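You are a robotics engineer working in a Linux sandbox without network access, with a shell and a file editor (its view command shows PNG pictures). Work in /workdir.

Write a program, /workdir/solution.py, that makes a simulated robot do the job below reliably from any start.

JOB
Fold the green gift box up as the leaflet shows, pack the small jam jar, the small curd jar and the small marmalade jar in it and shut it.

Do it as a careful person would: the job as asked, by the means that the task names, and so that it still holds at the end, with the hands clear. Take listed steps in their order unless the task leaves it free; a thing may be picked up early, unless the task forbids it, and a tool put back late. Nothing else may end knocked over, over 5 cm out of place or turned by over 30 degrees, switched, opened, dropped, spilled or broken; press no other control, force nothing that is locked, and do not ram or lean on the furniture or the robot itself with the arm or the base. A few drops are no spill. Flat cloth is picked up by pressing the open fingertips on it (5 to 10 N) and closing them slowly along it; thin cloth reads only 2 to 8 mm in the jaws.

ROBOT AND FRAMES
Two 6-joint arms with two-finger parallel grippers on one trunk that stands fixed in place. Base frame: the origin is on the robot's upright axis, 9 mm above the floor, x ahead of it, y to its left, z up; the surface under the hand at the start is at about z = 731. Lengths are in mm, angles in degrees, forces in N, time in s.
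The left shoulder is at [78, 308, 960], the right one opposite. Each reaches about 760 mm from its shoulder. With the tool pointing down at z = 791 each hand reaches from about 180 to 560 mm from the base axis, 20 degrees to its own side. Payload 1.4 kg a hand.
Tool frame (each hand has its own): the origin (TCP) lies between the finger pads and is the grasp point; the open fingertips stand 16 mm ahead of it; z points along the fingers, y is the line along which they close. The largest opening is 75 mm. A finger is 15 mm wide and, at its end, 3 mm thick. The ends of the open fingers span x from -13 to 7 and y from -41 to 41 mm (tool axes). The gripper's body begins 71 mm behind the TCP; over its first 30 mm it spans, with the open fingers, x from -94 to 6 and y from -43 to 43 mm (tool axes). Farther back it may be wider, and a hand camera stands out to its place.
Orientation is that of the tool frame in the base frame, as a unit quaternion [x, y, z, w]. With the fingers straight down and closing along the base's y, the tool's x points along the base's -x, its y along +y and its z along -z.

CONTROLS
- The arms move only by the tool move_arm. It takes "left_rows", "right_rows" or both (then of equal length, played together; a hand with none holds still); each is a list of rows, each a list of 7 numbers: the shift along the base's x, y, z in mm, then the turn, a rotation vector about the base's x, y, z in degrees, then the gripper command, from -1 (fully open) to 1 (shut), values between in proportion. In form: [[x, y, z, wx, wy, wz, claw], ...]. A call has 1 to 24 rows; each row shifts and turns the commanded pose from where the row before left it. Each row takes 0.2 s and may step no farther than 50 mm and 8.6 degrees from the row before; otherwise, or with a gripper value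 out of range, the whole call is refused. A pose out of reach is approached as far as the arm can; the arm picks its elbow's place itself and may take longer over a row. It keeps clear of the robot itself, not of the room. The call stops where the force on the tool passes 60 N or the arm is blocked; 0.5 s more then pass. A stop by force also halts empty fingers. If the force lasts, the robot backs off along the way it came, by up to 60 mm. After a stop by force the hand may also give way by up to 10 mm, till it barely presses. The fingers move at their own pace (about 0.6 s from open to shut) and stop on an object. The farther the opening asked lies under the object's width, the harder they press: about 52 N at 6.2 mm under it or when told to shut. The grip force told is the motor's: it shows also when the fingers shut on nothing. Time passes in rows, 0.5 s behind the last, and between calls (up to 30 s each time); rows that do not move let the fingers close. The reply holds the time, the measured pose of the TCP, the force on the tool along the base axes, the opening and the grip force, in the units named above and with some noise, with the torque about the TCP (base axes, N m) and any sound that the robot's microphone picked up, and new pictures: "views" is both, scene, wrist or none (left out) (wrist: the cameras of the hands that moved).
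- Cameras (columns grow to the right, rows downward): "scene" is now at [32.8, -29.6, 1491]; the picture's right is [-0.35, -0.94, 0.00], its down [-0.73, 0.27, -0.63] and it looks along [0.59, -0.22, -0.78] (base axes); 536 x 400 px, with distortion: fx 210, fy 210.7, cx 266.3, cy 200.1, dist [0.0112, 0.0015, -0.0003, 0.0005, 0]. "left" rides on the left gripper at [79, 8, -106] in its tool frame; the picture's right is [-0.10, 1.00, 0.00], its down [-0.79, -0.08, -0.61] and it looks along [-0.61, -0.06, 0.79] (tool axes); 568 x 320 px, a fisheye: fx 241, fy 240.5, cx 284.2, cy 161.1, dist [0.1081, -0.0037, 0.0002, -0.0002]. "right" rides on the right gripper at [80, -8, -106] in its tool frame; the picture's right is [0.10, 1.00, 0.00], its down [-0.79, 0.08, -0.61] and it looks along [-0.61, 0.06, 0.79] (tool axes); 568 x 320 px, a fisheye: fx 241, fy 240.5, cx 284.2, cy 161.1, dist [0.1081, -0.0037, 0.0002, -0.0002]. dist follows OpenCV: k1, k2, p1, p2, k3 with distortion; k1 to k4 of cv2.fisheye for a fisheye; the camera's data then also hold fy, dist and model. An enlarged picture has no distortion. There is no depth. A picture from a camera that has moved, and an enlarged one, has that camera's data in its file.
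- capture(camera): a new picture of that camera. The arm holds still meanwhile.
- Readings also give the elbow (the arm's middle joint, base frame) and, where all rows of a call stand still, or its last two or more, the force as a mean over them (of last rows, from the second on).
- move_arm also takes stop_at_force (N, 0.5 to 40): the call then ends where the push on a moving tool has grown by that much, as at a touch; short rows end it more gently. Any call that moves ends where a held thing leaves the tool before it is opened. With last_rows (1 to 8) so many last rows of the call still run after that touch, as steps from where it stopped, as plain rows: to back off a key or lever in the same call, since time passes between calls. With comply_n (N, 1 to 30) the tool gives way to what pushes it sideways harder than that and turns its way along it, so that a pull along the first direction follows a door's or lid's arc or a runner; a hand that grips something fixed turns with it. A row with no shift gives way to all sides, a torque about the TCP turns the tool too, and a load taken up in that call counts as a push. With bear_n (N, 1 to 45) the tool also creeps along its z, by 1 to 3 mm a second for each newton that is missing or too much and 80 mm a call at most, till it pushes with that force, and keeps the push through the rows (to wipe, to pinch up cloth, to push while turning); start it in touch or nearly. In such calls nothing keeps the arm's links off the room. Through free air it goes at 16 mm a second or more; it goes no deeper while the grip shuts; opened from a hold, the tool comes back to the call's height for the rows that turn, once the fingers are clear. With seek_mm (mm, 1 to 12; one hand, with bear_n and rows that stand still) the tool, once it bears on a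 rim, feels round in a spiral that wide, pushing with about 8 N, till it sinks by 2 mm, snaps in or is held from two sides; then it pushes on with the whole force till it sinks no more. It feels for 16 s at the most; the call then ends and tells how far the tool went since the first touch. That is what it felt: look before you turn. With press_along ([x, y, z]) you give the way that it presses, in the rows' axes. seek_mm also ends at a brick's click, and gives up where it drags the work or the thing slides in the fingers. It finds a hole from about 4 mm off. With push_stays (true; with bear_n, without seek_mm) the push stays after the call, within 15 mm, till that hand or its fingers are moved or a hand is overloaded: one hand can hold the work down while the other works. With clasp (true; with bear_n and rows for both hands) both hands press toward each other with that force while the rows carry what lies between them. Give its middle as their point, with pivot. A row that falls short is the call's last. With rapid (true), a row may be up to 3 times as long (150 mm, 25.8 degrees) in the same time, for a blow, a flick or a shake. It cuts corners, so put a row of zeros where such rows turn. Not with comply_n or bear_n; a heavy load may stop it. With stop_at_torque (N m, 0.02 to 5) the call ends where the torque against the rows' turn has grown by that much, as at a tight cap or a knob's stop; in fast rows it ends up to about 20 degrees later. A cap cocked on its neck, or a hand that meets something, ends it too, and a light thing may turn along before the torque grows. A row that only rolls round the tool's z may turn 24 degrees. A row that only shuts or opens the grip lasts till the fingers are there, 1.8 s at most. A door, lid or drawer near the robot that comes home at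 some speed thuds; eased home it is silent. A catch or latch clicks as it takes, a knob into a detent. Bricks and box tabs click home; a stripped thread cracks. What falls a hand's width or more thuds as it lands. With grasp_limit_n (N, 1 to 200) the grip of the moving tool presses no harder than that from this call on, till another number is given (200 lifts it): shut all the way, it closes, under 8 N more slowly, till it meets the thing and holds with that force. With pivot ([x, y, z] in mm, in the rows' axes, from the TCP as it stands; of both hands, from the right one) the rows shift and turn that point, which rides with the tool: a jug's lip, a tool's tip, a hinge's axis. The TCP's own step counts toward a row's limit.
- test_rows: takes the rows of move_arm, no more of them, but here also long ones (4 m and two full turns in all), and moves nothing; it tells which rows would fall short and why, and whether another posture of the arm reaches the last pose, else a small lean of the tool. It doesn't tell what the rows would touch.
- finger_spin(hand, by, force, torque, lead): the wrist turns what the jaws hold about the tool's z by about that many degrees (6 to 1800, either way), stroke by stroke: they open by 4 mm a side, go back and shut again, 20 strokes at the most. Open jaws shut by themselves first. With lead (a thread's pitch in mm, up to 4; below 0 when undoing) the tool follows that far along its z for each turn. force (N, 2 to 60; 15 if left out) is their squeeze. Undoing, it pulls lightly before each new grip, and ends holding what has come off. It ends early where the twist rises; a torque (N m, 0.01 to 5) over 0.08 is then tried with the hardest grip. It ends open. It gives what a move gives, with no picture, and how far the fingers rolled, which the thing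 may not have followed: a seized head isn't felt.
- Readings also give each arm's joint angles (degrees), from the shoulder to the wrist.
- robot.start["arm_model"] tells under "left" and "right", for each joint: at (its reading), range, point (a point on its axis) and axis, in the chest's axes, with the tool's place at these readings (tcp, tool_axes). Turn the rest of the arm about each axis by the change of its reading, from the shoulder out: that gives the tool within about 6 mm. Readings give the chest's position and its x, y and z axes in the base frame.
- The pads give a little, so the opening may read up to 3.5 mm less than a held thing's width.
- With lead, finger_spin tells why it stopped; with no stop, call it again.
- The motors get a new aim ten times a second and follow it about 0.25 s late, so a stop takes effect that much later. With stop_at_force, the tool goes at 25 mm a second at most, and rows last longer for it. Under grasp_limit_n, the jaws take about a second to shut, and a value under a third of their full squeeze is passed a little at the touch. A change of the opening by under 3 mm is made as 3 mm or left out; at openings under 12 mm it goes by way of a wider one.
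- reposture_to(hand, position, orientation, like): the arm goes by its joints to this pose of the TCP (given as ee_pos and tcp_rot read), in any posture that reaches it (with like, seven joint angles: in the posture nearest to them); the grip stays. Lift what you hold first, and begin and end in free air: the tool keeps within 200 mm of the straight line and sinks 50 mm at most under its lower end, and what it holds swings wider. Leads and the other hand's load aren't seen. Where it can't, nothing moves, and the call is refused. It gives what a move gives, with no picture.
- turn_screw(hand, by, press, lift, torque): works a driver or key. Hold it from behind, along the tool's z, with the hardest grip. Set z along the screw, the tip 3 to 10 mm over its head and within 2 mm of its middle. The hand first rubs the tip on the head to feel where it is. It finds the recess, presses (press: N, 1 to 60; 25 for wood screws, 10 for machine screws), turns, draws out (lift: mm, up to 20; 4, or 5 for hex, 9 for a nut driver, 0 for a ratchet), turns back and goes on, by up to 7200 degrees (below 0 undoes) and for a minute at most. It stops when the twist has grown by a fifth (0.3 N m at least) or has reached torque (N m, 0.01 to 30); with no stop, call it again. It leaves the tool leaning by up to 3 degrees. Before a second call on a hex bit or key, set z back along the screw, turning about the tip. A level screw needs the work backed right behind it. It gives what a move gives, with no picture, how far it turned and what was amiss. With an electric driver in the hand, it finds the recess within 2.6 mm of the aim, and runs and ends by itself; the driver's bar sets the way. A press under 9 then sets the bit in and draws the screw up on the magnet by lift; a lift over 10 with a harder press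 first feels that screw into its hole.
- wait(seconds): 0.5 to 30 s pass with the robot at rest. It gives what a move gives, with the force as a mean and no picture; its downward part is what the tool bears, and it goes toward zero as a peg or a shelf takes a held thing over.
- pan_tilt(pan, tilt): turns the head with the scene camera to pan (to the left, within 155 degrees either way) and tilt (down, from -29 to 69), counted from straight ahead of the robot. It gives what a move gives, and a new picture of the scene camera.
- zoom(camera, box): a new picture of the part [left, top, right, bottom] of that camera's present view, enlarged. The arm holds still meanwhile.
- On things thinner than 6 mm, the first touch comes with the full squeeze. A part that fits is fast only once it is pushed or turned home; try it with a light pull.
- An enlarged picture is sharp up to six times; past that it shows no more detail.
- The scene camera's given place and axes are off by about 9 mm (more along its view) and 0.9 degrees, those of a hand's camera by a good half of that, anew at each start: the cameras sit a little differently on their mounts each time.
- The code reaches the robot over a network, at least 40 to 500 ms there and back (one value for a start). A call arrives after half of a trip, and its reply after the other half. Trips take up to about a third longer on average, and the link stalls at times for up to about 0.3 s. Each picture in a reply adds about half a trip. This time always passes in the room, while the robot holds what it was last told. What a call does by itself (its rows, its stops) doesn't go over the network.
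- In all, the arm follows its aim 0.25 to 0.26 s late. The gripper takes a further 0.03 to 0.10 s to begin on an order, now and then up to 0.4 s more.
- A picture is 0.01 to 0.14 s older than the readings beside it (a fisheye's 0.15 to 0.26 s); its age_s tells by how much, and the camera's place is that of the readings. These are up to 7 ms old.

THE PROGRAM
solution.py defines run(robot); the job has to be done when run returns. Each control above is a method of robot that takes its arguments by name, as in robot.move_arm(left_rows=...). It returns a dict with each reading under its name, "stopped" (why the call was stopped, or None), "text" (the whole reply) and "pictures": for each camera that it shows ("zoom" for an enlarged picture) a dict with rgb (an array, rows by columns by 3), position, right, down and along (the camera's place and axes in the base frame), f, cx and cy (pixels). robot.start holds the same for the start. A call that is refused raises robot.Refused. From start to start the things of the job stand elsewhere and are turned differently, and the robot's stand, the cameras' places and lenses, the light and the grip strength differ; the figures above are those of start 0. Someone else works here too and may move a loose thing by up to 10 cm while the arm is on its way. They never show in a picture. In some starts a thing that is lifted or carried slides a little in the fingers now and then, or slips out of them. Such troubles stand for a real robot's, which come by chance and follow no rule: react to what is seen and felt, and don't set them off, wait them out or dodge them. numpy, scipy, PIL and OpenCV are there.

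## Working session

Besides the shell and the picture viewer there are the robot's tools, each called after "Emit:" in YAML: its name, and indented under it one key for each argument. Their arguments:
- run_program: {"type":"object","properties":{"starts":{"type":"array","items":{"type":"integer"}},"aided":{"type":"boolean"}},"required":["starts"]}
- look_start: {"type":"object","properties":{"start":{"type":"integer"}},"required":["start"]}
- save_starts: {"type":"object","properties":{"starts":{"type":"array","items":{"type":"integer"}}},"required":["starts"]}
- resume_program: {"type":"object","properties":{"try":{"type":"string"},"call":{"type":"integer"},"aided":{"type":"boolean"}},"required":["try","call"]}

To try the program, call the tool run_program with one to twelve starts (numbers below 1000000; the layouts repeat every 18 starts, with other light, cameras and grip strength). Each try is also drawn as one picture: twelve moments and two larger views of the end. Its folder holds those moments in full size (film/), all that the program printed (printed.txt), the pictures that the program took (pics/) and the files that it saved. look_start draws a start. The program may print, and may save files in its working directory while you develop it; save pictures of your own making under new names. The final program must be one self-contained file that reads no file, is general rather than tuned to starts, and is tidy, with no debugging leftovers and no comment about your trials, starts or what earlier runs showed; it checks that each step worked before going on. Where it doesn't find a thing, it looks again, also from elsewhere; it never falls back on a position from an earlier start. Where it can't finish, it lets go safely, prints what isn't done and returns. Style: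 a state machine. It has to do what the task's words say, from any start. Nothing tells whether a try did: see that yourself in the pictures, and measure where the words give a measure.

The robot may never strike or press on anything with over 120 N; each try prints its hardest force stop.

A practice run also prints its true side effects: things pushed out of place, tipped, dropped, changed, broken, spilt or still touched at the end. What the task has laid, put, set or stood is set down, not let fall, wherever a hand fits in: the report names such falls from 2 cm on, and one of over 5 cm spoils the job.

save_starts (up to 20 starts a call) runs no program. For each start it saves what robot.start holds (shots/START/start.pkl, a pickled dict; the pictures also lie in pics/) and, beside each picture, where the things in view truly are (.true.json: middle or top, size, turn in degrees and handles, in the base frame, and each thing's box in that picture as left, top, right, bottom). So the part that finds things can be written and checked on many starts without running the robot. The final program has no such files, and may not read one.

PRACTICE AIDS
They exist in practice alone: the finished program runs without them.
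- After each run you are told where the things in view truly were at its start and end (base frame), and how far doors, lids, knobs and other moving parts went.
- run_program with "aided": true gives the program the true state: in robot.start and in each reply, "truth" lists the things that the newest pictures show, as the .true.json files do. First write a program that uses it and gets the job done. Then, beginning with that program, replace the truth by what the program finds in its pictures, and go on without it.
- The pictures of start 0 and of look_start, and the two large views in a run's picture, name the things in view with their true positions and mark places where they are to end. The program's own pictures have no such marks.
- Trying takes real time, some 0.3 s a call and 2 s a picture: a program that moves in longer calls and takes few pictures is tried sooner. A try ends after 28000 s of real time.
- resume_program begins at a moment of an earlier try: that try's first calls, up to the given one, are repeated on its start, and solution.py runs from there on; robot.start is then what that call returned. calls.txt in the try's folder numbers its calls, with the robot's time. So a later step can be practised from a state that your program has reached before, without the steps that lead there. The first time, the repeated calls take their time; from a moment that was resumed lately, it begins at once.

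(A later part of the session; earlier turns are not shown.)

```bash
cd /workdir && wc -l src/*.py && cat src/h_walls.py
```

```text
   190 src/a_geom.py
   104 src/b_cam.py
   132 src/c_arm.py
   155 src/d_see.py
   195 src/d_table.py
   327 src/e_rig.py
    95 src/f_hands.py
   220 src/g_plan.py
   450 src/h_walls.py
   236 src/i_jars.py
   242 src/j_lid.py
   150 src/k_main.py
  2496 total


# ---------------------------------------------------------------- leaflet step 2: front and back walls

FRONT_CREASE = vec(0, -HALF_Y, BOARD / 2)
PRISING_FORCES = ((10, 2), (10, 2), (14, 7), (8, 2), (14, 2))  # the fingers' squeeze and the whole hand's shove
CREASE_SETTING = 2.5  # seconds for which a crease is held, so that it springs back less


def prise_up(rig, name, edge, squeeze, shove):
    """Bends a flat panel up: one finger presses behind its crease while the other squeezes its free edge."""
    hand, span, gap = "right", 74, 5.5
    out, edge = np.sign(edge[1]) * Y, vec(*edge, 0)
    axis = np.cross(out, Z)

    def standing(lean):
        level = up(about(edge, lean * Y) @ hand_pose(edge + (gap - span / 2) * out, 180), 6 * sin(lean))
        return about(edge + gap * out, -2.4 * axis) @ level

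    def goal(pose, inner, outer, opening):
        arm = pose[:3, 1] * np.sign(pose[:3, 1] @ out) * span / 2000
        return Goal(pose, opening, inner + outer, np.cross(arm, outer - inner))

    def tipped(angle):
        return about(edge - (span - gap) * out + BOARD * Z, angle * axis) @ shifted(landed, *(-gap / 2 * out))

    landed = max(map(standing, range(0, 31, 3)), key=lambda pose: min(joint_margin(hand, rig.box @ pose), 20))
    holding = -(27.5 + 0.75 * shove) * Z - shove * out
    rig.travel({hand: Goal(backed(landed, 60), span), "left": aside(rig, "left")})
    rig.go(hand, up(landed, 12))
    rig.look(hand)
    rig.settle(hand, tolerance=2.5)
    rig.go(hand, goal(landed, -Z, -Z, span), speed=30)
    rig.go(hand, goal(landed, -20 * Z, -8 * Z, span), speed=100)
    rig.go(hand, goal(tipped(0), holding, -5 * Z, 0), grasp_limit_n=squeeze, rest=2)
    angle = 0
    while angle + rig.folds[name] < 38 and rig.width(hand) > 57:
        angle += 8
        rig.go(hand, goal(tipped(angle), holding, 4 * Z, 0), speed=40)
    rig.go(hand, goal(tipped(angle), -10 * Z, 0 * Z, FULL_OPENING), rest=1)
    rig.go(hand, tipped(angle), backed(tipped(angle), 25), backed(landed, 80), grasp_limit_n=200)
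    rig.folds[name] = 12
    rig.expect_box(8, 2)
    rig.look(hand, name, doubt=6)


def lift_edge(job, name, edge):
    """Each stroke leaves the edge higher, and so gives the next one a better hold. After a slip the forces change."""
    rig, slips = job.rig, 0
    for _ in range(8):
        before = rig.folds[name]
        if before < 13:
            prise_up(rig, name, edge, *PRISING_FORCES[slips % len(PRISING_FORCES)])
            slips += rig.folds[name] < max(before + 1, 4)
        if remoteness(rig.box, job.plan.sideways) > 60:
            place_blank(job)
    require_fold(rig, name, 11, 105)


def lift_edges(job):
    if job.rig.folds["front"] < 45:
        lift_edge(job, "front", (30, -LID_Y))
    if job.rig.folds["back"] < 28:
        lift_edge(job, "flap", (0, END_Y))


def pusher(tip, elevation, lean):
    """Fingers at tip whose wrist rises from the lid's side by elevation and leans toward the robot."""
    return pointing(tip, vec(sin(lean), cos(elevation) * cos(lean), sin(elevation) * cos(lean)), X)


def wall_stroke(side, steps, radius, drag=0.0):
    """Goals on the outside of the back (side 1) or front wall (-1); steps: wall angle, elevation, force."""
    goals = []
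    for angle, elevation, force in steps:
        along, inward = vec(0, side * cos(angle), sin(angle)), vec(0, -side * sin(angle), cos(angle))
        tip = vec(-30, side * HALF_Y, BOARD / 2) + radius * along - 4.2 * inward
        goals.append(Goal(pusher(tip, 90 - side * (90 - elevation), 10), 0,
                          force * inward + min(force, 12) * drag * along))
    return goals


def raise_front(job):
    """The wall is folded far over, since it springs back by nearly half."""
    rig, hand, other = job.rig, "right", "left"
    if rig.folds["front"] > 75:
        return
    hold = pusher((-30, 31, 4), 61, 15)
    over = wall_stroke(-1, [(8, 45, 0), (25, 45, 1), (45, 45, 3), (65, 45, 4), (90, 45, 4.5),
                            (115, 45, 5), (136, 55, 7), (146, 60, 19), (157, 63, 27)], 52)
    back = wall_stroke(-1, [(148, 60, 8), (130, 50, 3), (105, 50, 1), (85, 45, 0), (65, 45, 0)], 52)
    rig.travel({hand: Goal(up(hold, 80), 0), other: Goal(shifted(over[0].pose, 0, -35, 70), 0)})
    press(rig, hand, hold, 22)
    rig.go(other, shifted(over[0].pose, 0, -30, 8))
    rig.look(other, "front", doubt=4)
    rig.go(other, shifted(over[0].pose, 0, -22, 0))
    rig.settle(other)
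    rig.go(other, *over, speed=80, rest=2)
    rig.go(other, *back, shifted(back[-1].pose, 0, -40, 70), speed=100)
    before, ears = dict(rig.folds), [f"{side} front ear" for side in HANDS]
    rig.folds.update(dict.fromkeys(ears, -35), front=86)
    rig.look(other, "front", *ears, doubt=6, otherwise=[before])
    lift_off(rig, hand, 60)
    require_fold(rig, "front", 70, 105)


def pull_lid_up(rig, hand):
    """Pinches the flap and swings the lid up taut, so that only the back wall's crease gives."""
    def entering(y, z):
        return Goal(pusher(vec(0, END_Y + y, z) + 18 * vec(0, -sin(33), cos(33)), 33, 10), 36)

    def on_flap(back, lid, flap, pull=0):
        tip = carry(panel_frames({"back": back, "lid": lid, "flap": flap})["flap"], (0, END_Y - 20, BOARD / 2))
        return Goal(pusher(tip, back + lid + flap, 10), push=pull * vec(0, cos(back + 15), sin(back + 15)))

    rig.go(hand, entering(25, 15))
    rig.look(hand, "flap", doubt=4)
    rig.go(hand, entering(20, 5))
    rig.settle(hand)
    grip, sprung = on_flap(5, 4, 22).pose, on_flap(41, 0, 13).pose
    rig.go(hand, entering(-14, 5), grip, Goal(grip, 0), speed=100, rest=2, grasp_limit_n=200)
    require_card(rig, hand)
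    rig.go(hand, *[on_flap(*step, 4) for step in ((20, 3, 18), (42, 2, 12), (65, 2, 6), (88, 2, -2))], speed=100)
    require_card(rig, hand)
    rig.folds.update(back=38)
    rig.go(hand, on_flap(65, 1, 6, 2), sprung, Goal(sprung, 24), None, backed(sprung, 45), speed=120)


def crease_back(rig, hand, other):
    """A finger gets behind the wall and folds it far over, while the other hand holds the blank against it."""
    rig.go(hand, pusher((-30, 170, 25), 33, 10), speed=120)
    rig.go(hand, *wall_stroke(1, [(25, 30, 0), (45, 30, 1), (65, 32, 2)], 58), speed=80)
    hold = rig.goal[other]
    for steps in ([(78, 32, 3), (90, 32, 4), (100, 33, 8), (112, 36, 11)], [(124, 41, 11), (136, 46, 12)],
                  [(146, 50, 21), (157, 53, 29)]):
        counter = [hold._replace(push=hold.push + 0.4 * force * sin(angle) * Y) for angle, _, force in steps]
        rig.move({hand: wall_stroke(1, steps, 59, 0.15), other: counter}, speed=70, rest=1)
    time.sleep(CREASE_SETTING)
    back = wall_stroke(1, [(148, 52, 9), (130, 46, 3), (105, 38, 1), (85, 33, 0), (65, 30, 0)], 58)
    rig.move({hand: back, other: [hold]}, speed=100)
    rig.folds.update({f"{side} back ear": -35 for side in HANDS}, back=82, lid=-32)
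    rig.go(hand, shifted(back[-1].pose, 0, 130, 30))


def raise_back(job):
    """A wall that rests short of upright would later keep the side walls from locking, and is creased again."""
    rig, hand, other = job.rig, "right", "left"
    hold, outside = pusher((-22, -24, 4), 107, 7), Goal(pusher((0, END_Y + 10, 85), 33, 10), 0)
    for _ in range(3):
        if rig.folds["back"] > 81.5:
            break
        rig.travel({hand: outside, other: Goal(up(hold, 90), 0)})
        press(rig, other, hold, 22)
        if rig.folds["back"] < 28:
            pull_lid_up(rig, hand)
            rig.go(hand, outside, speed=120)
        before = dict(rig.folds)
        crease_back(rig, hand, other)
        lift_off(rig, other, 100)
        rig.look(other, "front", "back", "lid", "flap", doubt=8, otherwise=[before])
    require_fold(rig, "back", 70, 105)


def front_grip(hand, angle, x, lean):
    return about(FRONT_CREASE, (90 - angle) * X) @ sided(hand, hand_pose((x, -HALF_Y, 39.5), 180, (lean, 0)))


def holding_front(pose, down, torque):
    """Presses down through the front wall's crease, and the wall inward with a torque."""
    lever = (vec(pose[0, 3], *FRONT_CREASE[1:]) - pose[:3, 3]) / 1000
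    return Goal(pose, None, -down * Z, np.cross(lever, -down * Z) - torque * X)


def pinch_front(rig, hand, x, lean):
    def pose():
        angle = rig.folds["front"]
        return shifted(front_grip(hand, 92, x, lean), 0, -55 * cos(angle) - 1.5, WALL * (sin(angle) - 1))

    rig.go(hand, Goal(up(pose(), 95), 36), up(pose(), 45))
    rig.look(hand, "front")
    rig.go(hand, up(pose(), 35), pose(), speed=100)
    rig.go(hand, Goal(pose(), 0), grasp_limit_n=200, rest=2)
    require_card(rig, hand)


def hold_front(rig, hand):
    pinch_front(rig, hand, 45, 32)
    rig.folds["front"] = np.clip(rig.folds["front"], 86, 90)
    rig.go(hand, holding_front(front_grip(hand, rig.folds["front"], 45, 32), 14, 0.02), speed=80)


def carried(goal, start, target):
    """Goals that ride with the box from its place at the start to the target."""
    shifts = [inverse(start) @ between(start, target, share) for share in np.linspace(0, 1, 6)]
    return [goal._replace(pose=shift @ goal.pose, push=shift[:3, :3] @ goal.push) for shift in shifts]


def drag_box(rig, target):
    """Takes the open box along by its front wall."""
    hand, other = "right", "left"
    over_lid = [waypoint(rig, hand, (0, 240, 230))] if rig.pose(hand)[1, 3] > 100 else []
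    rig.travel({other: aside(rig, other)})
    rig.go(hand, *over_lid, waypoint(rig, hand, (30, 20, 240)))
    pinch_front(rig, hand, 30, 25)
    rig.go(hand, *carried(holding_front(up(front_grip(hand, 88, 30, 25), 3), 0, 0.04), rig.box, target), speed=120)
    rig.settle(hand, tolerance=5)
    rig.expect_box(6, 3, target)
    if rig.folds["left outer"] < 78:
        rig.folds["front"] = 80
    let_go(rig, hand)


def shove_box(rig, target):
    """Takes the box along between both hands, once its lid overhangs the front wall."""
    def at_end(hand, gap, force=0):
        return sided(hand, Goal(hand_pose((HALF_X + 4 + gap, 0, 22), 90, (35, -15)), 0, -force * X))

    rig.travel({hand: Goal(beside(hand), 0) for hand in HANDS})
    rig.move({hand: [at_end(hand, 30)] for hand in HANDS})
    rig.move({hand: [at_end(hand, 0, 1), *carried(at_end(hand, 0, 7), rig.box, target)] for hand in HANDS}, speed=60)
    rig.expect_box(10, 5, target)
    poses = {hand: rig.pose(hand) for hand in HANDS}
    rig.move({hand: [pose, backed(pose, 50), beside(hand)] for hand, pose in poses.items()}, speed=100)


def turn_box(job):
    rig, target, lowered = job.rig, job.plan.facing, wings_inside(job.rig)
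    if remoteness(rig.box, target) > (55 if lowered else 28):
        (shove_box if lowered else drag_box)(rig, target)
        rig.look("right", "front", "back", "lid")
        distance, angle = offset(rig.box, target)
        require(distance < 30 and angle < 10, "the box hasn't come round")


# ---------------------------------------------------------------- leaflet step 3: ears

def fold_ear(rig, hand, wall, force):
    name, front = f"{hand} {wall} ear", wall == "front"
    sagged = 78 if rig.folds[f"{OTHER[hand]} {wall} ear"] < -20 else 64 if front else 56

    def outside(angle, push=0.0, gap=5, reach=34, lift=0):
        leaning_wall = min(rig.folds[wall], np.interp(angle, (40, 140), (95, sagged)))
        T = panel_frames({wall: leaning_wall, f"right {wall} ear": angle})[f"right {wall} ear"]
        tip = carry(T, (EAR_X + reach, -76 if front else 76, -gap)) + lift * Z
        if front:
            pose = hand_pose(tip, 32, (np.interp(angle, (90, 150), (22, 12)), -12))
        else:
            pose = hand_pose(tip, np.interp(angle, (20, 70), (60, 32)), (np.interp(angle, (20, 70), (34, 20)), -22))
        return sided(hand, Goal(pose, 0, push * T[:3, 2]))

    def under_wing(angle, dx, dy, z=13):
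        x, y, _ = carry(panel_frames({wall: rig.folds[wall], "right back ear": angle})["right back ear"], (137, 72, 0))
        return sided(hand, Goal(hand_pose((x + dx, y + dy, z), 88, (52, -15)), 0))

    angle = rig.folds[name]
    hooked = not front and angle < 25
    rig.go(hand, *((under_wing(angle, 45, -50, 70), under_wing(angle, 30, 10, 22)) if hooked else
                   (outside(angle + 25, 0, 0, 85, 70), outside(angle, 0, 5, 75))))
    rig.look(hand, wall, name, doubt=6)
    angle, hook = rig.folds[name], []
    if hooked:
        rig.go(hand, under_wing(angle, 15, 22, 16), under_wing(angle, -18, 22))
        hook, angle = [under_wing(angle, -18, 10), under_wing(max(angle, 0), -18, 8, 15)], max(angle, 0) + 25
    else:
        rig.go(hand, outside(angle, 0, 18, 65), outside(angle, 0, 18))
    rig.settle(hand, tolerance=2.5)
    rig.go(hand, *hook, *[outside(a, np.interp(a, (-35, 5, 158), (0, force, 3))) for a in np.linspace(angle, 158, 8)],
           speed=80, rest=1)
    rig.go(hand, outside(130, 1.3), outside(100), outside(70, 0, 8), outside(55, 0, 15, 45, 70), speed=110)
    rig.folds.update({name: 85, wall: sagged + 2})
    rig.look(hand, wall, name, doubt=7, otherwise=[{name: angle, wall: 82} for angle in (-25, 10, 45)])
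    require_fold(rig, name, 74, 125)


def fold_ears(job):
    rig = job.rig
    for hand in ("right", "left"):
        other, walls = OTHER[hand], [wall for wall in ("front", "back") if rig.folds[f"{hand} {wall} ear"] < 74]
        if walls:
            rig.travel({hand: sided(hand, hand_pose((170, -60, 110), 60, (20, -10)))})
            rig.travel({other: waypoint(rig, other, (-110 if hand == "right" else 110, -20, 150))})
            press(rig, other, sided(hand, hand_pose((-32, -3, 4), 90, (-17, -20))), 22)
            for wall in walls:
                fold_ear(rig, hand, wall, job.choice((1.2, 2, 2.8)))
            lift_off(rig, other, 110)


# ---------------------------------------------------------------- leaflet steps 4 and 5: side walls

SPRUNG_OPEN, LOCKED = (50, 38, 70), (90, 92, 88)  # folds of the outer wall, the wall top and the inner wall


def side_panels(hand):
    return [f"{hand} {name}" for name in ("outer", "top", "inner")]


def require_rolled(rig, hand):
    rig.look(hand, *side_panels(hand), otherwise=[dict(zip(side_panels(hand), SPRUNG_OPEN))])
    require_fold(rig, f"{hand} outer", 78, 102)


def raise_side(rig, hand):
    """The other hand lifts the box by its front wall, so that a finger gets under the side wall.

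    The front wall is left leaning, which keeps its ear off the rising side.
    """
    other = OTHER[hand]

    def low(x):
        return sided(hand, hand_pose((x, -25, 9), 90, (48, -15)))

    def under(angles, reach, force, dip, lean):
        T = panel_frames(dict(zip(side_panels("right"), angles)))["right inner"]
        pose = hand_pose(carry(T, (INNER_X + reach, -6, -3.5)), 90, lean)
        return sided(hand, Goal(pose, 0, -force * vec(cos(dip), 0, sin(dip))))

    rig.travel({hand: Goal(up(low(END_X + 25), 90), 0)})
    rig.go(hand, up(low(END_X + 25), 15))
    pinch_front(rig, other, 45, 22)
    grip = front_grip(other, 80, 45, 22)
    rig.go(other, holding_front(grip, 2, 0.04), up(front_grip(other, 72, 45, 22), 30))
    rig.folds["front"] = 80
    rig.go(hand, low(END_X + 25), low(END_X - 16), speed=100)
    rig.go(other, holding_front(grip, 2, 0.04), holding_front(grip, 14, 0.04), speed=80)
    require_card(rig, other)
    rig.go(hand, *[under(*step) for step in (
        ((15, 5, 5), 45, 0.4, -65, (48, -15)), ((40, 8, 8), 42, 0.7, -35, (50, -15)),
        ((62, 8, 6), 40, 1, -10, (52, -20)), ((84, 10, 8), 40, 1.3, 10, (52, -25)))], speed=100)
    rig.go(hand, *[under((angle, 4, 3), 40, 0, 0, (52, -20)) for angle in (62, 45, 28)])
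    before = dict(rig.folds)
    rig.folds.update(zip(side_panels(hand), (40, 3, 2)))
    rig.expect_box(5, 2)
    rig.look(hand, *side_panels(hand), otherwise=[before])
    rig.go(hand, up(low(END_X + 25), 50), up(low(END_X + 15), 125), beside(hand))
    require_fold(rig, f"{hand} outer", 25, 80)


def pull_back_upright(rig, hand):
    """Pulls the sagging back wall upright by its ear, which is turned in past the front ear."""
    name, upright = f"{hand} back ear", np.interp(rig.box[0, 3], (410, 470), (60, 42))

    def grip(wall, ear=90):
        T = panel_frames({"back": wall, "right back ear": ear})["right back ear"]
        return sided(hand, hand_pose(carry(T, (EAR_X + 29, HALF_Y + 28, BOARD / 2)), 90, (0, upright - wall)))

    def held(wall, down):
        pose = grip(wall, 108)
        return Goal(pose, None, -down * Z, X * (np.cross(HALF_Y * Y - pose[:3, 3], -down * Z)[0] / 1000 + 0.03))

    rig.go(hand, Goal(shifted(grip(rig.folds["back"], rig.folds[name]), 0, -20, 65), 32))
    rig.look(hand, "back", "front", name)
    pose = grip(rig.folds["back"], rig.folds[name])
    rig.go(hand, shifted(pose, 0, -15, 40), pose, speed=100)
    rig.settle(hand, tolerance=2)
    rig.go(hand, Goal(pose, 0), rest=2)
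    require_card(rig, hand)
    rig.go(hand, *map(held, np.linspace(rig.folds["back"], 94, 4), (1, 4, 10, 16)), speed=80, rest=2)
    rig.go(hand, Goal(grip(86), push=-2 * Z), speed=80)
    rig.folds["back"] = 85
    let_go(rig, hand)
    rig.expect_box(5, 2)
    rig.look(hand, "back", "front", name)
    require_fold(rig, "back", 79, 95)


def roll_side(rig, hand):
    """Rolls a raised side wall in between the open fingers, and slides its tab into the slot.

    Both fingers get under the wall before the other hand takes the front wall, whose ear may press it down.
    """
    other = OTHER[hand]

    def astride(x, z, lean, span, push=(0, 0), opening=None):
        """The outer fingertip is at (x, z). A level push aims at the holding hand, lest the box turn."""
        middle = vec(x - span / 2 * cos(lean), np.interp(lean, (30, 60), (3, -7)), z + span / 2 * sin(lean))
        pose = about(middle, lean * Y) @ hand_pose(middle, 90, (0, -22))
        return sided(hand, Goal(pose, opening or span, vec(push[0], 0.2 * min(0, push[0]), push[1])))

    def work(steps, **options):
        goals = [astride(*step) for step in steps]
        rig.move({hand: goals, other: [hold._replace(push=hold.push - 0.6 * goal.push[0] * X) for goal in goals]},
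                 **options)

    rig.travel({hand: astride(255, 110, 55, 45)})
    rig.go(hand, astride(245, 22, 62, 40), astride(200, 18, 62, 40))
    hold_front(rig, other)
    hold = rig.goal[other]
    rig.look(hand, *side_panels(hand), "back", "front", doubt=4, otherwise=[{f"{hand} outer": 14}])
    require_fold(rig, f"{hand} outer", 22, 80)
    work([(175, 25, 62, 45), (148, 42, 64, 62, (-1, 0)), (122, 50, 65, 70, (-1.5, -0.3)),
          (96, 47, 60, 65, (-2.8, -2.3)), (95, 40, 46, 51, (-2, -4.5))], speed=60, rest=1)
    rig.folds.update(zip(side_panels(hand), (90, 65, max(13, rig.folds[f"{hand} inner"] - 10))))
    rig.expect_box(6, 4)
    with contextlib.suppress(Trouble):
        rig.look(hand, *side_panels(hand))
    work([(95, 48, 30, 31, (-1.2, -7.5)), (95, 45, 14, 28, (-1, -7)), (95, 28, 4, 29, (-1, -5)),
          (95, 13, -3, 30, (-1, -3.5))], speed=60, rest=2)
    require(rig.lag(hand)[2] > -18, f"the {hand} inner wall doesn't go down")
    work([(95, 13, -3, 22, (-1, -1)), (95, 14, -2, 10, (0, 0), 8)], rest=2)
    work([(95, 12, -3, 10, (6, -10), 8)], speed=60, rest=2)
    work([(103, 6, -5, 18, (7.5, -7))], speed=20, rest=2)
    work([(103, 8, -2, 20), (105, 10, 0, 30), (105, 90, 0, 30)], speed=100)
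    rig.folds.update(zip(side_panels(hand), (90, 80, 100)))
    rig.expect_box(5, 2)
    require_rolled(rig, hand)
    let_go(rig, other)
    rig.go(other, beside(other))


def lock_side(rig, hand):
    """Presses on a rolled wall, so that its tab clicks home."""
    rim = sided(hand, hand_pose((85, 0, 66), 15, (0, -10)))
    rig.go(hand, Goal(up(rim, 30), 0), up(rim, 8))
    require_rolled(rig, hand)
    rig.settle(hand)
    rig.go(hand, Goal(rim, push=-2 * Z), Goal(rim, push=-15 * Z), speed=30, rest=1)
    lift_off(rig, hand, 60)
    rig.folds.update(zip(side_panels(hand), LOCKED))
    rig.folds.update({f"{hand} front ear": 90, f"{hand} back ear": 90}, front=89, back=89)
    require_rolled(rig, hand)


def raise_sides(job):
    rig = job.rig
    for hand in ("right", "left"):
        other = OTHER[hand]
        if rig.folds[f"{hand} outer"] < 25:
            raise_side(rig, hand)
            if hand == "left":
                rig.go(other, holding_front(front_grip(other, 92, 45, 22), 14, 0.07), speed=60, rest=1)
                rig.folds["front"] = 85
            let_go(rig, other)


def finish_side(rig, hand):
    other = OTHER[hand]
    if rig.folds[f"{hand} outer"] < 78:
        rig.travel({other: up(beside(other), 15)})
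        if rig.folds["back"] < 82:
            pull_back_upright(rig, other)
        roll_side(rig, hand)
    lock_side(rig, hand)


def roll_left_side(job):
    finish_side(job.rig, "left")


def roll_right_side(job):
    finish_side(job.rig, "right")
```

```bash
cd /workdir && cat src/j_lid.py && cat src/k_main.py
```

```text
# ---------------------------------------------------------------- leaflet step 6: wings and flap

def lid_frames(lid, **folds):
    return panel_frames({"back": 89, "lid": lid, **{name.replace("_", " "): angle for name, angle in folds.items()}})


def fold_wings(job):
    """Both wings are pinched; each is folded in turn while the other steadies the lid."""
    rig = job.rig

    def grip(hand, angle, skew=0, back=0):
        T = lid_frames(rig.folds["lid"], right_wing=angle)["right wing"] @ about(vec(WING_X + 38, 0, 1.5), -skew * Y)
        return sided(hand, backed(T @ pointing((WING_X + 24, LID_Y + 58, 1.5), vec(cos(25), sin(25), 0), X), back))

    def reach(hand, back=0):
        angle = rig.folds[f"{hand} wing"]
        return grip(hand, angle, max(0, 35 - angle), back)

    rig.travel({hand: beside(hand) for hand in HANDS})
    rig.move({hand: [Goal(reach(hand, 65), 56)] for hand in HANDS})
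    for hand in HANDS:
        rig.look(hand, "lid", doubt=4)
    rig.move({hand: [reach(hand), None, Goal(grip(hand, 35), 0)] for hand in HANDS}, speed=100, rest=3)
    turns = {"left": (60, 85, 112, 112, 85, 58, 55, 55, 58), "right": (35, 35, 35, 35, 60, 85, 112, 112, 85)}
    for hand in HANDS:
        require_card(rig, hand)
    rig.move({hand: [Goal(grip(hand, angle), push=-2 * Z) for angle in turns[hand]] for hand in HANDS}, speed=100)
    rig.move({hand: [grip(hand, 57), Goal(grip(hand, 55), 36), None, grip(hand, 55, back=75)] for hand in HANDS},
             speed=100)
    rig.folds.update({f"{hand} wing": 55 for hand in HANDS})
    rig.expect_box(6, 2)
    for hand in HANDS:
        rig.look(hand, "lid", f"{hand} wing")
        require_fold(rig, f"{hand} wing", 35, 95)


def fold_flap(job):
    """The flap is folded far over, and the lid pulled upright by it."""
    rig, hand, other = job.rig, "right", "left"

    def grip(lid, angle, skew=0, back=0):
        T = lid_frames(lid, flap=angle)["flap"] @ about(vec(0, END_Y - 12, 1.5), skew * X)
        return backed(T @ pointing((40, END_Y - 24, 1.5), vec(sin(42), cos(42), 0), X), back)

    rig.travel({side: beside(side) for side in HANDS})
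    press(rig, other, sided(other, hand_pose((87, -14, 66), 25, (18, -12))), 18)
    lid, flap = rig.folds["lid"], rig.folds["flap"]
    skew = 30 - lid - flap
    rig.go(hand, Goal(grip(lid, flap, skew + 25, 110), 50), grip(lid, flap, skew, 60))
    rig.look(hand, "lid", "flap", doubt=4)
    lid, flap = rig.folds["lid"], rig.folds["flap"]
    rig.go(hand, grip(lid, flap, skew), None, Goal(grip(lid - 10, flap + skew + 10), 0), speed=100, rest=3)
    require_card(rig, hand)
    rig.go(hand, grip(-52, 100), grip(-60, 128), speed=100, rest=1)
    rig.go(hand, *[grip(*step) for step in ((-52, 100), (-35, 68), (-10, 64), (16, 58), (2, 62))],
           Goal(grip(2, 62), 36), None, grip(2, 62, 0, 40), up(grip(2, 62, -15, 40), 35), speed=100)
    rig.folds.update(lid=-8, flap=65)
    lift_off(rig, other, 60)
    rig.move({side: [beside(side)] for side in HANDS})
    rig.look(hand, "lid", "flap", doubt=6)
    require_fold(rig, "flap", 45, 100)


# ---------------------------------------------------------------- leaflet step 7: the lid

LID_PLACES = [dict(lid=38, flap=62), dict(lid=56, flap=52), dict(lid=72, flap=103), dict(lid=81, flap=98),
              dict(lid=91, flap=88)]


def look_at_lid(rig):
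    """Seen from low beside the box, the lid stands out against what is behind it."""
    hand = "left" if heading(rig.box) < -98 else "right"
    rig.travel({side: beside(side) for side in HANDS})
    rig.travel({hand: Goal(sided(hand, hand_pose((150, -25, 40), 90, (66, -20))), FULL_OPENING)})
    rig.look(hand, "lid", "flap", doubt=6, otherwise=LID_PLACES)
    rig.travel({hand: beside(hand)})


def lid_corner(hand, lid, lean, x, gap, span, inward=0.0, down=0.0, rise=33, lever=63):
    """One finger behind the lid, the other on the outside of its wing. The wrist can't follow the lid far back."""
    tip = vec(x, LID_Y + lever, -gap)
    T = lid_frames(lid)["lid"] @ about(tip, max(0, -12 - lid) * X + lean * Y)
    pose = T @ pointing(tip + span / 2 * Z, vec(cos(rise), sin(rise), 0), Y)
    return sided(hand, Goal(pose, span, -inward * X - down * Z))


def hold_end(rig, hand):
    press(rig, hand, sided(hand, hand_pose((88, -4, 66), 70, (26, -8))), 26)


WAY_OVER_WING = ((0, 125, 13, 46), (5, 68, 9, 46, 2), (8, 52, 5, 36, 2), (8, 50, 0, 25, 1.5))


def clamping(hand, lid, down):
    return lid_corner(hand, lid, *WAY_OVER_WING[-1], down)


def clamp_wing(rig, hand):
    """Folds a wing so far over that its spring clamps the lid between the fingers."""
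    rig.go(hand, beside(hand), lid_corner(hand, rig.folds["lid"], -2, 165, 11, 46))
    rig.look(hand, "lid", f"{hand} wing", doubt=4)
    rig.go(hand, *[lid_corner(hand, rig.folds["lid"], *step) for step in WAY_OVER_WING], clamping(hand, 2, 2), speed=80)
    rig.folds.update({f"{hand} wing": 148, "lid": 0})


def unclamp_wing(rig, hand, lid, lean):
    rig.go(hand, *[lid_corner(hand, lid, lean, *step[1:4]) for step in WAY_OVER_WING[-2::-1]], beside(hand), speed=80)
    rig.folds.update({f"{hand} wing": 85, "lid": lid - 5})
    rig.look(hand, "lid", f"{hand} wing", doubt=6)


def lead_wings_in(rig, hand, other):
    """Both hands clamp their wings and lead them into the box; the other hand then lets go.

    The wing that is clamped last is softened first, since it would else shove the box into the first clamp.
    """
    if rig.folds[f"{hand} wing"] < 70:
        hold_end(rig, other)
        clamp_wing(rig, hand)
        unclamp_wing(rig, hand, 0, 5)
        lift_off(rig, other, 60)
        rig.go(other, beside(other))
    hold_front(rig, hand)
    clamp_wing(rig, other)
    let_go(rig, hand)
    clamp_wing(rig, hand)
    rig.expect_box(8, 2)
    rig.look(hand, "lid")
    require(abs(rig.lag(hand)[0]) < 16, "the box has slid out of a clamp")
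    rig.move({side: [clamping(side, lid, 3) for lid in np.linspace(2, 56, 5)] for side in HANDS}, speed=80)
    rig.expect_box(10, 3)
    unclamp_wing(rig, other, 50, 20)
    require_fold(rig, f"{other} wing", 80, 110)


def lower_lid(job):
    """With the wings inside, one hand holds the box while the other creases the lid, which would else spring open."""
    rig, hand, other = job.rig, "right", "left"

    def over_lid(lid):
        return [(lid, 45, 140, 33, 70, 0, 0, 28), (lid, 50, 70, 9, 70, 0, 0, 28, 80)]

    if wings_inside(rig) and rig.folds["lid"] > 28:
        return
    rig.travel({side: beside(side) for side in HANDS})
    if wings_inside(rig):
        way_in = over_lid(rig.folds["lid"] - 5)
    else:
        lead_wings_in(rig, hand, other)
        lid = np.clip(rig.folds["lid"], 32, 48)
        way_in = [(lid, 20, 56, 2, 38, 1, 2.5), (lid - 2, 45, 60, 3, 62, 0, 2, 30, 76)]
    hold_end(rig, other)
    creasing = [(48, 55, 48, 3, 70, 0, 2, 28, 88), (78, 55, 48, 3, 70, 0, job.choice((3.3, 4.5, 6)), 22, 76)]
    rig.go(hand, *[lid_corner(hand, *step) for step in way_in + creasing], speed=80, rest=2)
    rig.go(hand, *[lid_corner(hand, *step) for step in ((52, 55, 56, 7, 70, 0, 0, 25, 78), *over_lid(42)[::-1])],
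           beside(hand), speed=80)
    rig.folds.update({f"{hand} wing": 88, "lid": 40})
    rig.expect_box(4, 2)
    rig.look(hand, "lid", "flap", f"{hand} wing", doubt=6)
    lift_off(rig, other, 60)
    require(wings_inside(rig), "a wing has stayed outside")
    require_fold(rig, "lid", 28, 100)


def astride_flap(lid, flap, reach, behind, closing=0.0, folding=0.0, span=None):
    """One finger behind the flap's crease, the other on the flap or, with a span, level in front of it."""
    frames = lid_frames(lid, flap=flap)
    rear = carry(frames["lid"], (28, FLAP_Y - behind, -2))
    fore = rear - span * vec(0, cos(6), sin(6)) if span else carry(frames["flap"], (28, FLAP_Y + reach, -1))
    rear[2] = max(rear[2], fore[2] - 10)
    across = unit(fore - rear)
    wrist = vec(0.5, 0, 1) - across * across[2]
    return Goal(pointing((rear + fore) / 2, wrist, X), min(FULL_OPENING, np.linalg.norm(fore - rear)),
                closing * frames["lid"][:3, 2] + folding * (frames["flap"][:3, 2] - 0.2 * X))


def raise_lid(rig, hand):
    """Lifts the lid by a finger under its flap, so that the flap's edge will pass over the front wall."""
    def under(lid, x, gap, force=0.0):
        T = lid_frames(lid, flap=rig.folds["flap"])["flap"]
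        return Goal(hand_pose(carry(T, (x, FLAP_Y + 26, BOARD + gap)), 90, (58, -12)), 0, -force * T[:3, 2])

    lid = rig.folds["lid"]
    rig.go(hand, under(lid, 125, -5), under(lid, 95, 14))
    rig.go(hand, under(lid, 62, 16), under(36, 62, 10, 1.5), None, under(46, 62, 16), under(46, 125, 5), speed=60)
    rig.folds["lid"] = 47


def flap_edge(rig):
    return carry(panel_frames(rig.folds)["flap"], (0, END_Y, BOARD / 2))


def is_tucked(rig):
    _, y, z = flap_edge(rig)
    return y > -HALF_Y - 10 and z < WALL - 8


def tuck_flap(job):
    """While the other hand holds the box, the flap is squeezed toward the lid and led down inside the front wall."""
    rig, hand, other = job.rig, "right", "left"
    if is_tucked(rig):
        return
    rig.travel({side: beside(side) for side in HANDS})
    hold_end(rig, other)
    hold = rig.goal[other]

    def work(*steps):
        for goal in itertools.starmap(astride_flap, steps):
            rig.move({hand: [goal], other: [hold._replace(push=hold.push - 0.7 * goal.push[1] * Y)]}, speed=60, rest=2)

    if rig.folds["lid"] > 52:
        raise_lid(rig, hand)
    above = up(astride_flap(rig.folds["lid"], rig.folds["flap"], 45, 34).pose, 25)
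    rig.go(hand, Goal(shifted(above, 100, 0, 0), 70), above)
    rig.look(hand, "lid", "flap")
    lid, flap = rig.folds["lid"], rig.folds["flap"]
    low = max(lid, 40)
    work((lid, flap, 45, 34), (low, 82, 45, 40, 0, 1), (low + 1, 102, 45, 45, 0.5, 2.5), (low + 2, 122, 45, 45, 2.5, 4.5))
    rig.folds.update(lid=low + 11, flap=110)
    with contextlib.suppress(Trouble):
        rig.glance(hand, "lid", "flap")
    require(flap_edge(rig)[1] > -HALF_Y, "the flap wouldn't pass inside the front wall")
    work((60, 120, 45, 45, 4, 4.5), (76, 100, 0, 40, 4, 0, 58), (90, 90, 0, 40, 5, 0, 68), (91, 90, 0, 40, 10, 0, 68))
    rig.go(hand, Goal(rig.pose(hand), FULL_OPENING))
    for side in (hand, other):
        lift_off(rig, side, 80)
    rig.folds.update(LID_PLACES[-1])
    look_at_lid(rig)
    require(is_tucked(rig), "the flap has stayed outside")


def press_lid(job):
    rig, hand = job.rig, "right"
    home = hand_pose((0, -38, WALL + 2), 90, (10, -10))
    rig.travel({hand: Goal(up(home, 75), 0)})
    rig.go(hand, Goal(home, push=-2 * Z), speed=30)
    rig.go(hand, Goal(home, push=-job.choice((14, 20, 26)) * Z), speed=40, rest=5)
    lift_off(rig, hand, 75)
    look_at_lid(rig)
    require_fold(rig, "lid", 86, 100)


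# ---------------------------------------------------------------- the state machine

def survey(job):
    """Finds the blank and the table, and chooses where to fold."""
    rig = job.rig
    rig.overview = rig.picture("scene", "pan_tilt", pan=job.choice((0, 25, -25)), tilt=58)
    rig.expect_box(0, 0, frame(450 * X))
    search_box(rig, "scene", [rig.folds])
    picture, (x, y) = rig.picture("scene"), rig.box[:2, 3]
    rig.travel({hand: aside(rig, hand, np.clip(x - 130, 290, 380), np.clip(170 + side * y, 0, 420), -25)
                for hand, side in zip(HANDS, (1, -1))})
    for hand in HANDS:
        rig.look(hand)
    job.table = Table(picture, rig.head_camera(picture), rig.box)
    job.plan = make_plan(job.table, rig.box)


def step_back(job):
    search_box(job.rig, "scene", job.shapes)
    require_fold(job.rig, "lid", 76, 105)


def recover(job):
    """Finds the box again after a mishap, with the hands' cameras where the head's fails."""
    if job.plan:
        search_box(job.rig, job.choice(("scene", "scene", *HANDS)), job.shapes + [job.rig.folds])
        if wings_inside(job.rig):
            look_at_lid(job.rig)
    job.failures[State.RECOVER] = 0


class State(Enum):
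    SURVEY = "find the blank"
    CLEAR = "stand the jars aside"
    PLACE = "slide the blank within reach"
    EDGES = "lift the blank's edges off the table"
    FRONT = "raise the front wall"
    BACK = "raise the back wall"
    TURN = "turn the box to the front"
    EARS = "fold the ears in"
    SIDES = "raise the side walls"
    LEFT_ROLL = "roll the left side wall in"
    RIGHT_ROLL = "roll the right side wall in"
    PACK = "pack the jars"
    WINGS = "fold the lid's wings"
    FLAP = "fold the tuck flap"
    LID = "lower the lid with its wings inside"
    SQUARE = "set the box square again"
    TUCK = "tuck the flap in"
    SHUT = "press the lid home"
    CHECK = "see that the lid stays shut"
    RECOVER = "find the box again"


class Step(NamedTuple):
    """A state's work, the earlier states to go over when it fails, and the folds that it changes, in their order."""
    work: Callable
    rests_on: tuple = ()
    stages: list = []


def ears(wall, angle):
    return {f"{hand} {wall} ear": angle for hand in HANDS}


def roll_stages(hand):
    return [{"back": 84}, *(dict(zip(side_panels(hand), angles)) for angles in (SPRUNG_OPEN, LOCKED))]


STEPS = {
    State.SURVEY: Step(survey),
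    State.CLEAR: Step(clear_jars),
    State.PLACE: Step(place_blank, (State.CLEAR,)),
    State.EDGES: Step(lift_edges, (State.CLEAR, State.PLACE), [{"front": 18}, {"flap": 18}]),
    State.FRONT: Step(raise_front, (State.EDGES,), [{"front": 45}, {"front": 86, **ears("front", -35)}]),
    State.BACK: Step(raise_back, (State.EDGES,), [{"back": 38}, {"back": 82, "lid": -32, **ears("back", -35)}]),
    State.TURN: Step(turn_box),
    State.EARS: Step(fold_ears, (State.TURN,), [{"right front ear": 85}, {"right back ear": 85},
                                                {"left front ear": 85, "front": 66}, {"left back ear": 85, "back": 60}]),
    State.SIDES: Step(raise_sides, (State.TURN,), [{"front": 80}, {"right outer": 37}, {"left outer": 37}]),
    State.LEFT_ROLL: Step(roll_left_side, (State.TURN, State.SIDES), roll_stages("left")),
    State.RIGHT_ROLL: Step(roll_right_side, (State.TURN, State.SIDES), roll_stages("right")),
    State.PACK: Step(pack_jars, (State.TURN,)),
    State.WINGS: Step(fold_wings, (State.TURN,), [{"left wing": 55}, {"right wing": 55}]),
    State.FLAP: Step(fold_flap, (State.TURN,), [{"flap": 65}, {"lid": -10}]),
    State.LID: Step(lower_lid, (State.TURN,), [{"left wing": 88}, {"right wing": 88}, {"lid": 18}, LID_PLACES[0]]),
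    State.SQUARE: Step(turn_box),
    State.TUCK: Step(tuck_flap, (State.LID, State.SQUARE), LID_PLACES),
    State.SHUT: Step(press_lid, (State.LID, State.TUCK), LID_PLACES),
    State.CHECK: Step(step_back, (State.LID, State.TUCK, State.SHUT), LID_PLACES),
    State.RECOVER: Step(recover),
}
TRIES = 4


class Job:
    """Runs the states in their order. When one fails, the hands let go, the box is found again and it starts over."""

    def __init__(self, rig):
        self.rig = rig
        self.table = self.plan = self.state = None
        self.shapes = []
        self.filled = set()
        self.done = {State.RECOVER}
        self.failures = Counter()

    def choice(self, ways):
        """Another of the ways for each new try at a state."""
        return ways[self.failures[self.state] % len(ways)]

    def to_do(self):
        return [state for state in State if state not in self.done]

    def release(self):
        """Takes the load off both hands, opens them and draws them clear."""
        rig = self.rig
        for hand in HANDS:
            barbed = rig.folds[f"{hand} wing"] > 120
            pose, opening = rig.pose(hand), min(FULL_OPENING, rig.width(hand) + (50 if barbed else 14))
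            for goal in (pose, Goal(pose, opening), backed(pose, 50), up(backed(pose, 50), 70)):
                with contextlib.suppress(Trouble):
                    rig.go(hand, goal, speed=100, grasp_limit_n=200)

    def step(self, state):
        """Does the state's work and returns the next state, or None at the end."""
        self.state, step = state, STEPS[state]
        if state is not State.RECOVER:
            self.shapes = list(itertools.accumulate(step.stages, operator.or_, initial=dict(self.rig.folds)))
        try:
            step.work(self)
        except (Trouble, ValueError, cv2.error) as trouble:
            print(f"Trying to {state.value}: {trouble}.")
            self.release()
            self.failures[state] += 1
            if self.failures[state] == TRIES:
                return None
            self.done -= set(step.rests_on)
            return State.RECOVER
        self.done.add(state)
        return next(iter(self.to_do()), None)


def run(robot):
    job, state = Job(Rig(robot)), State.SURVEY
    while state:
        state = job.step(state)
    left = "; ".join(state.value for state in job.to_do())
    print(f"Not done: {left}." if left else "The box is folded, packed and shut.")
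```

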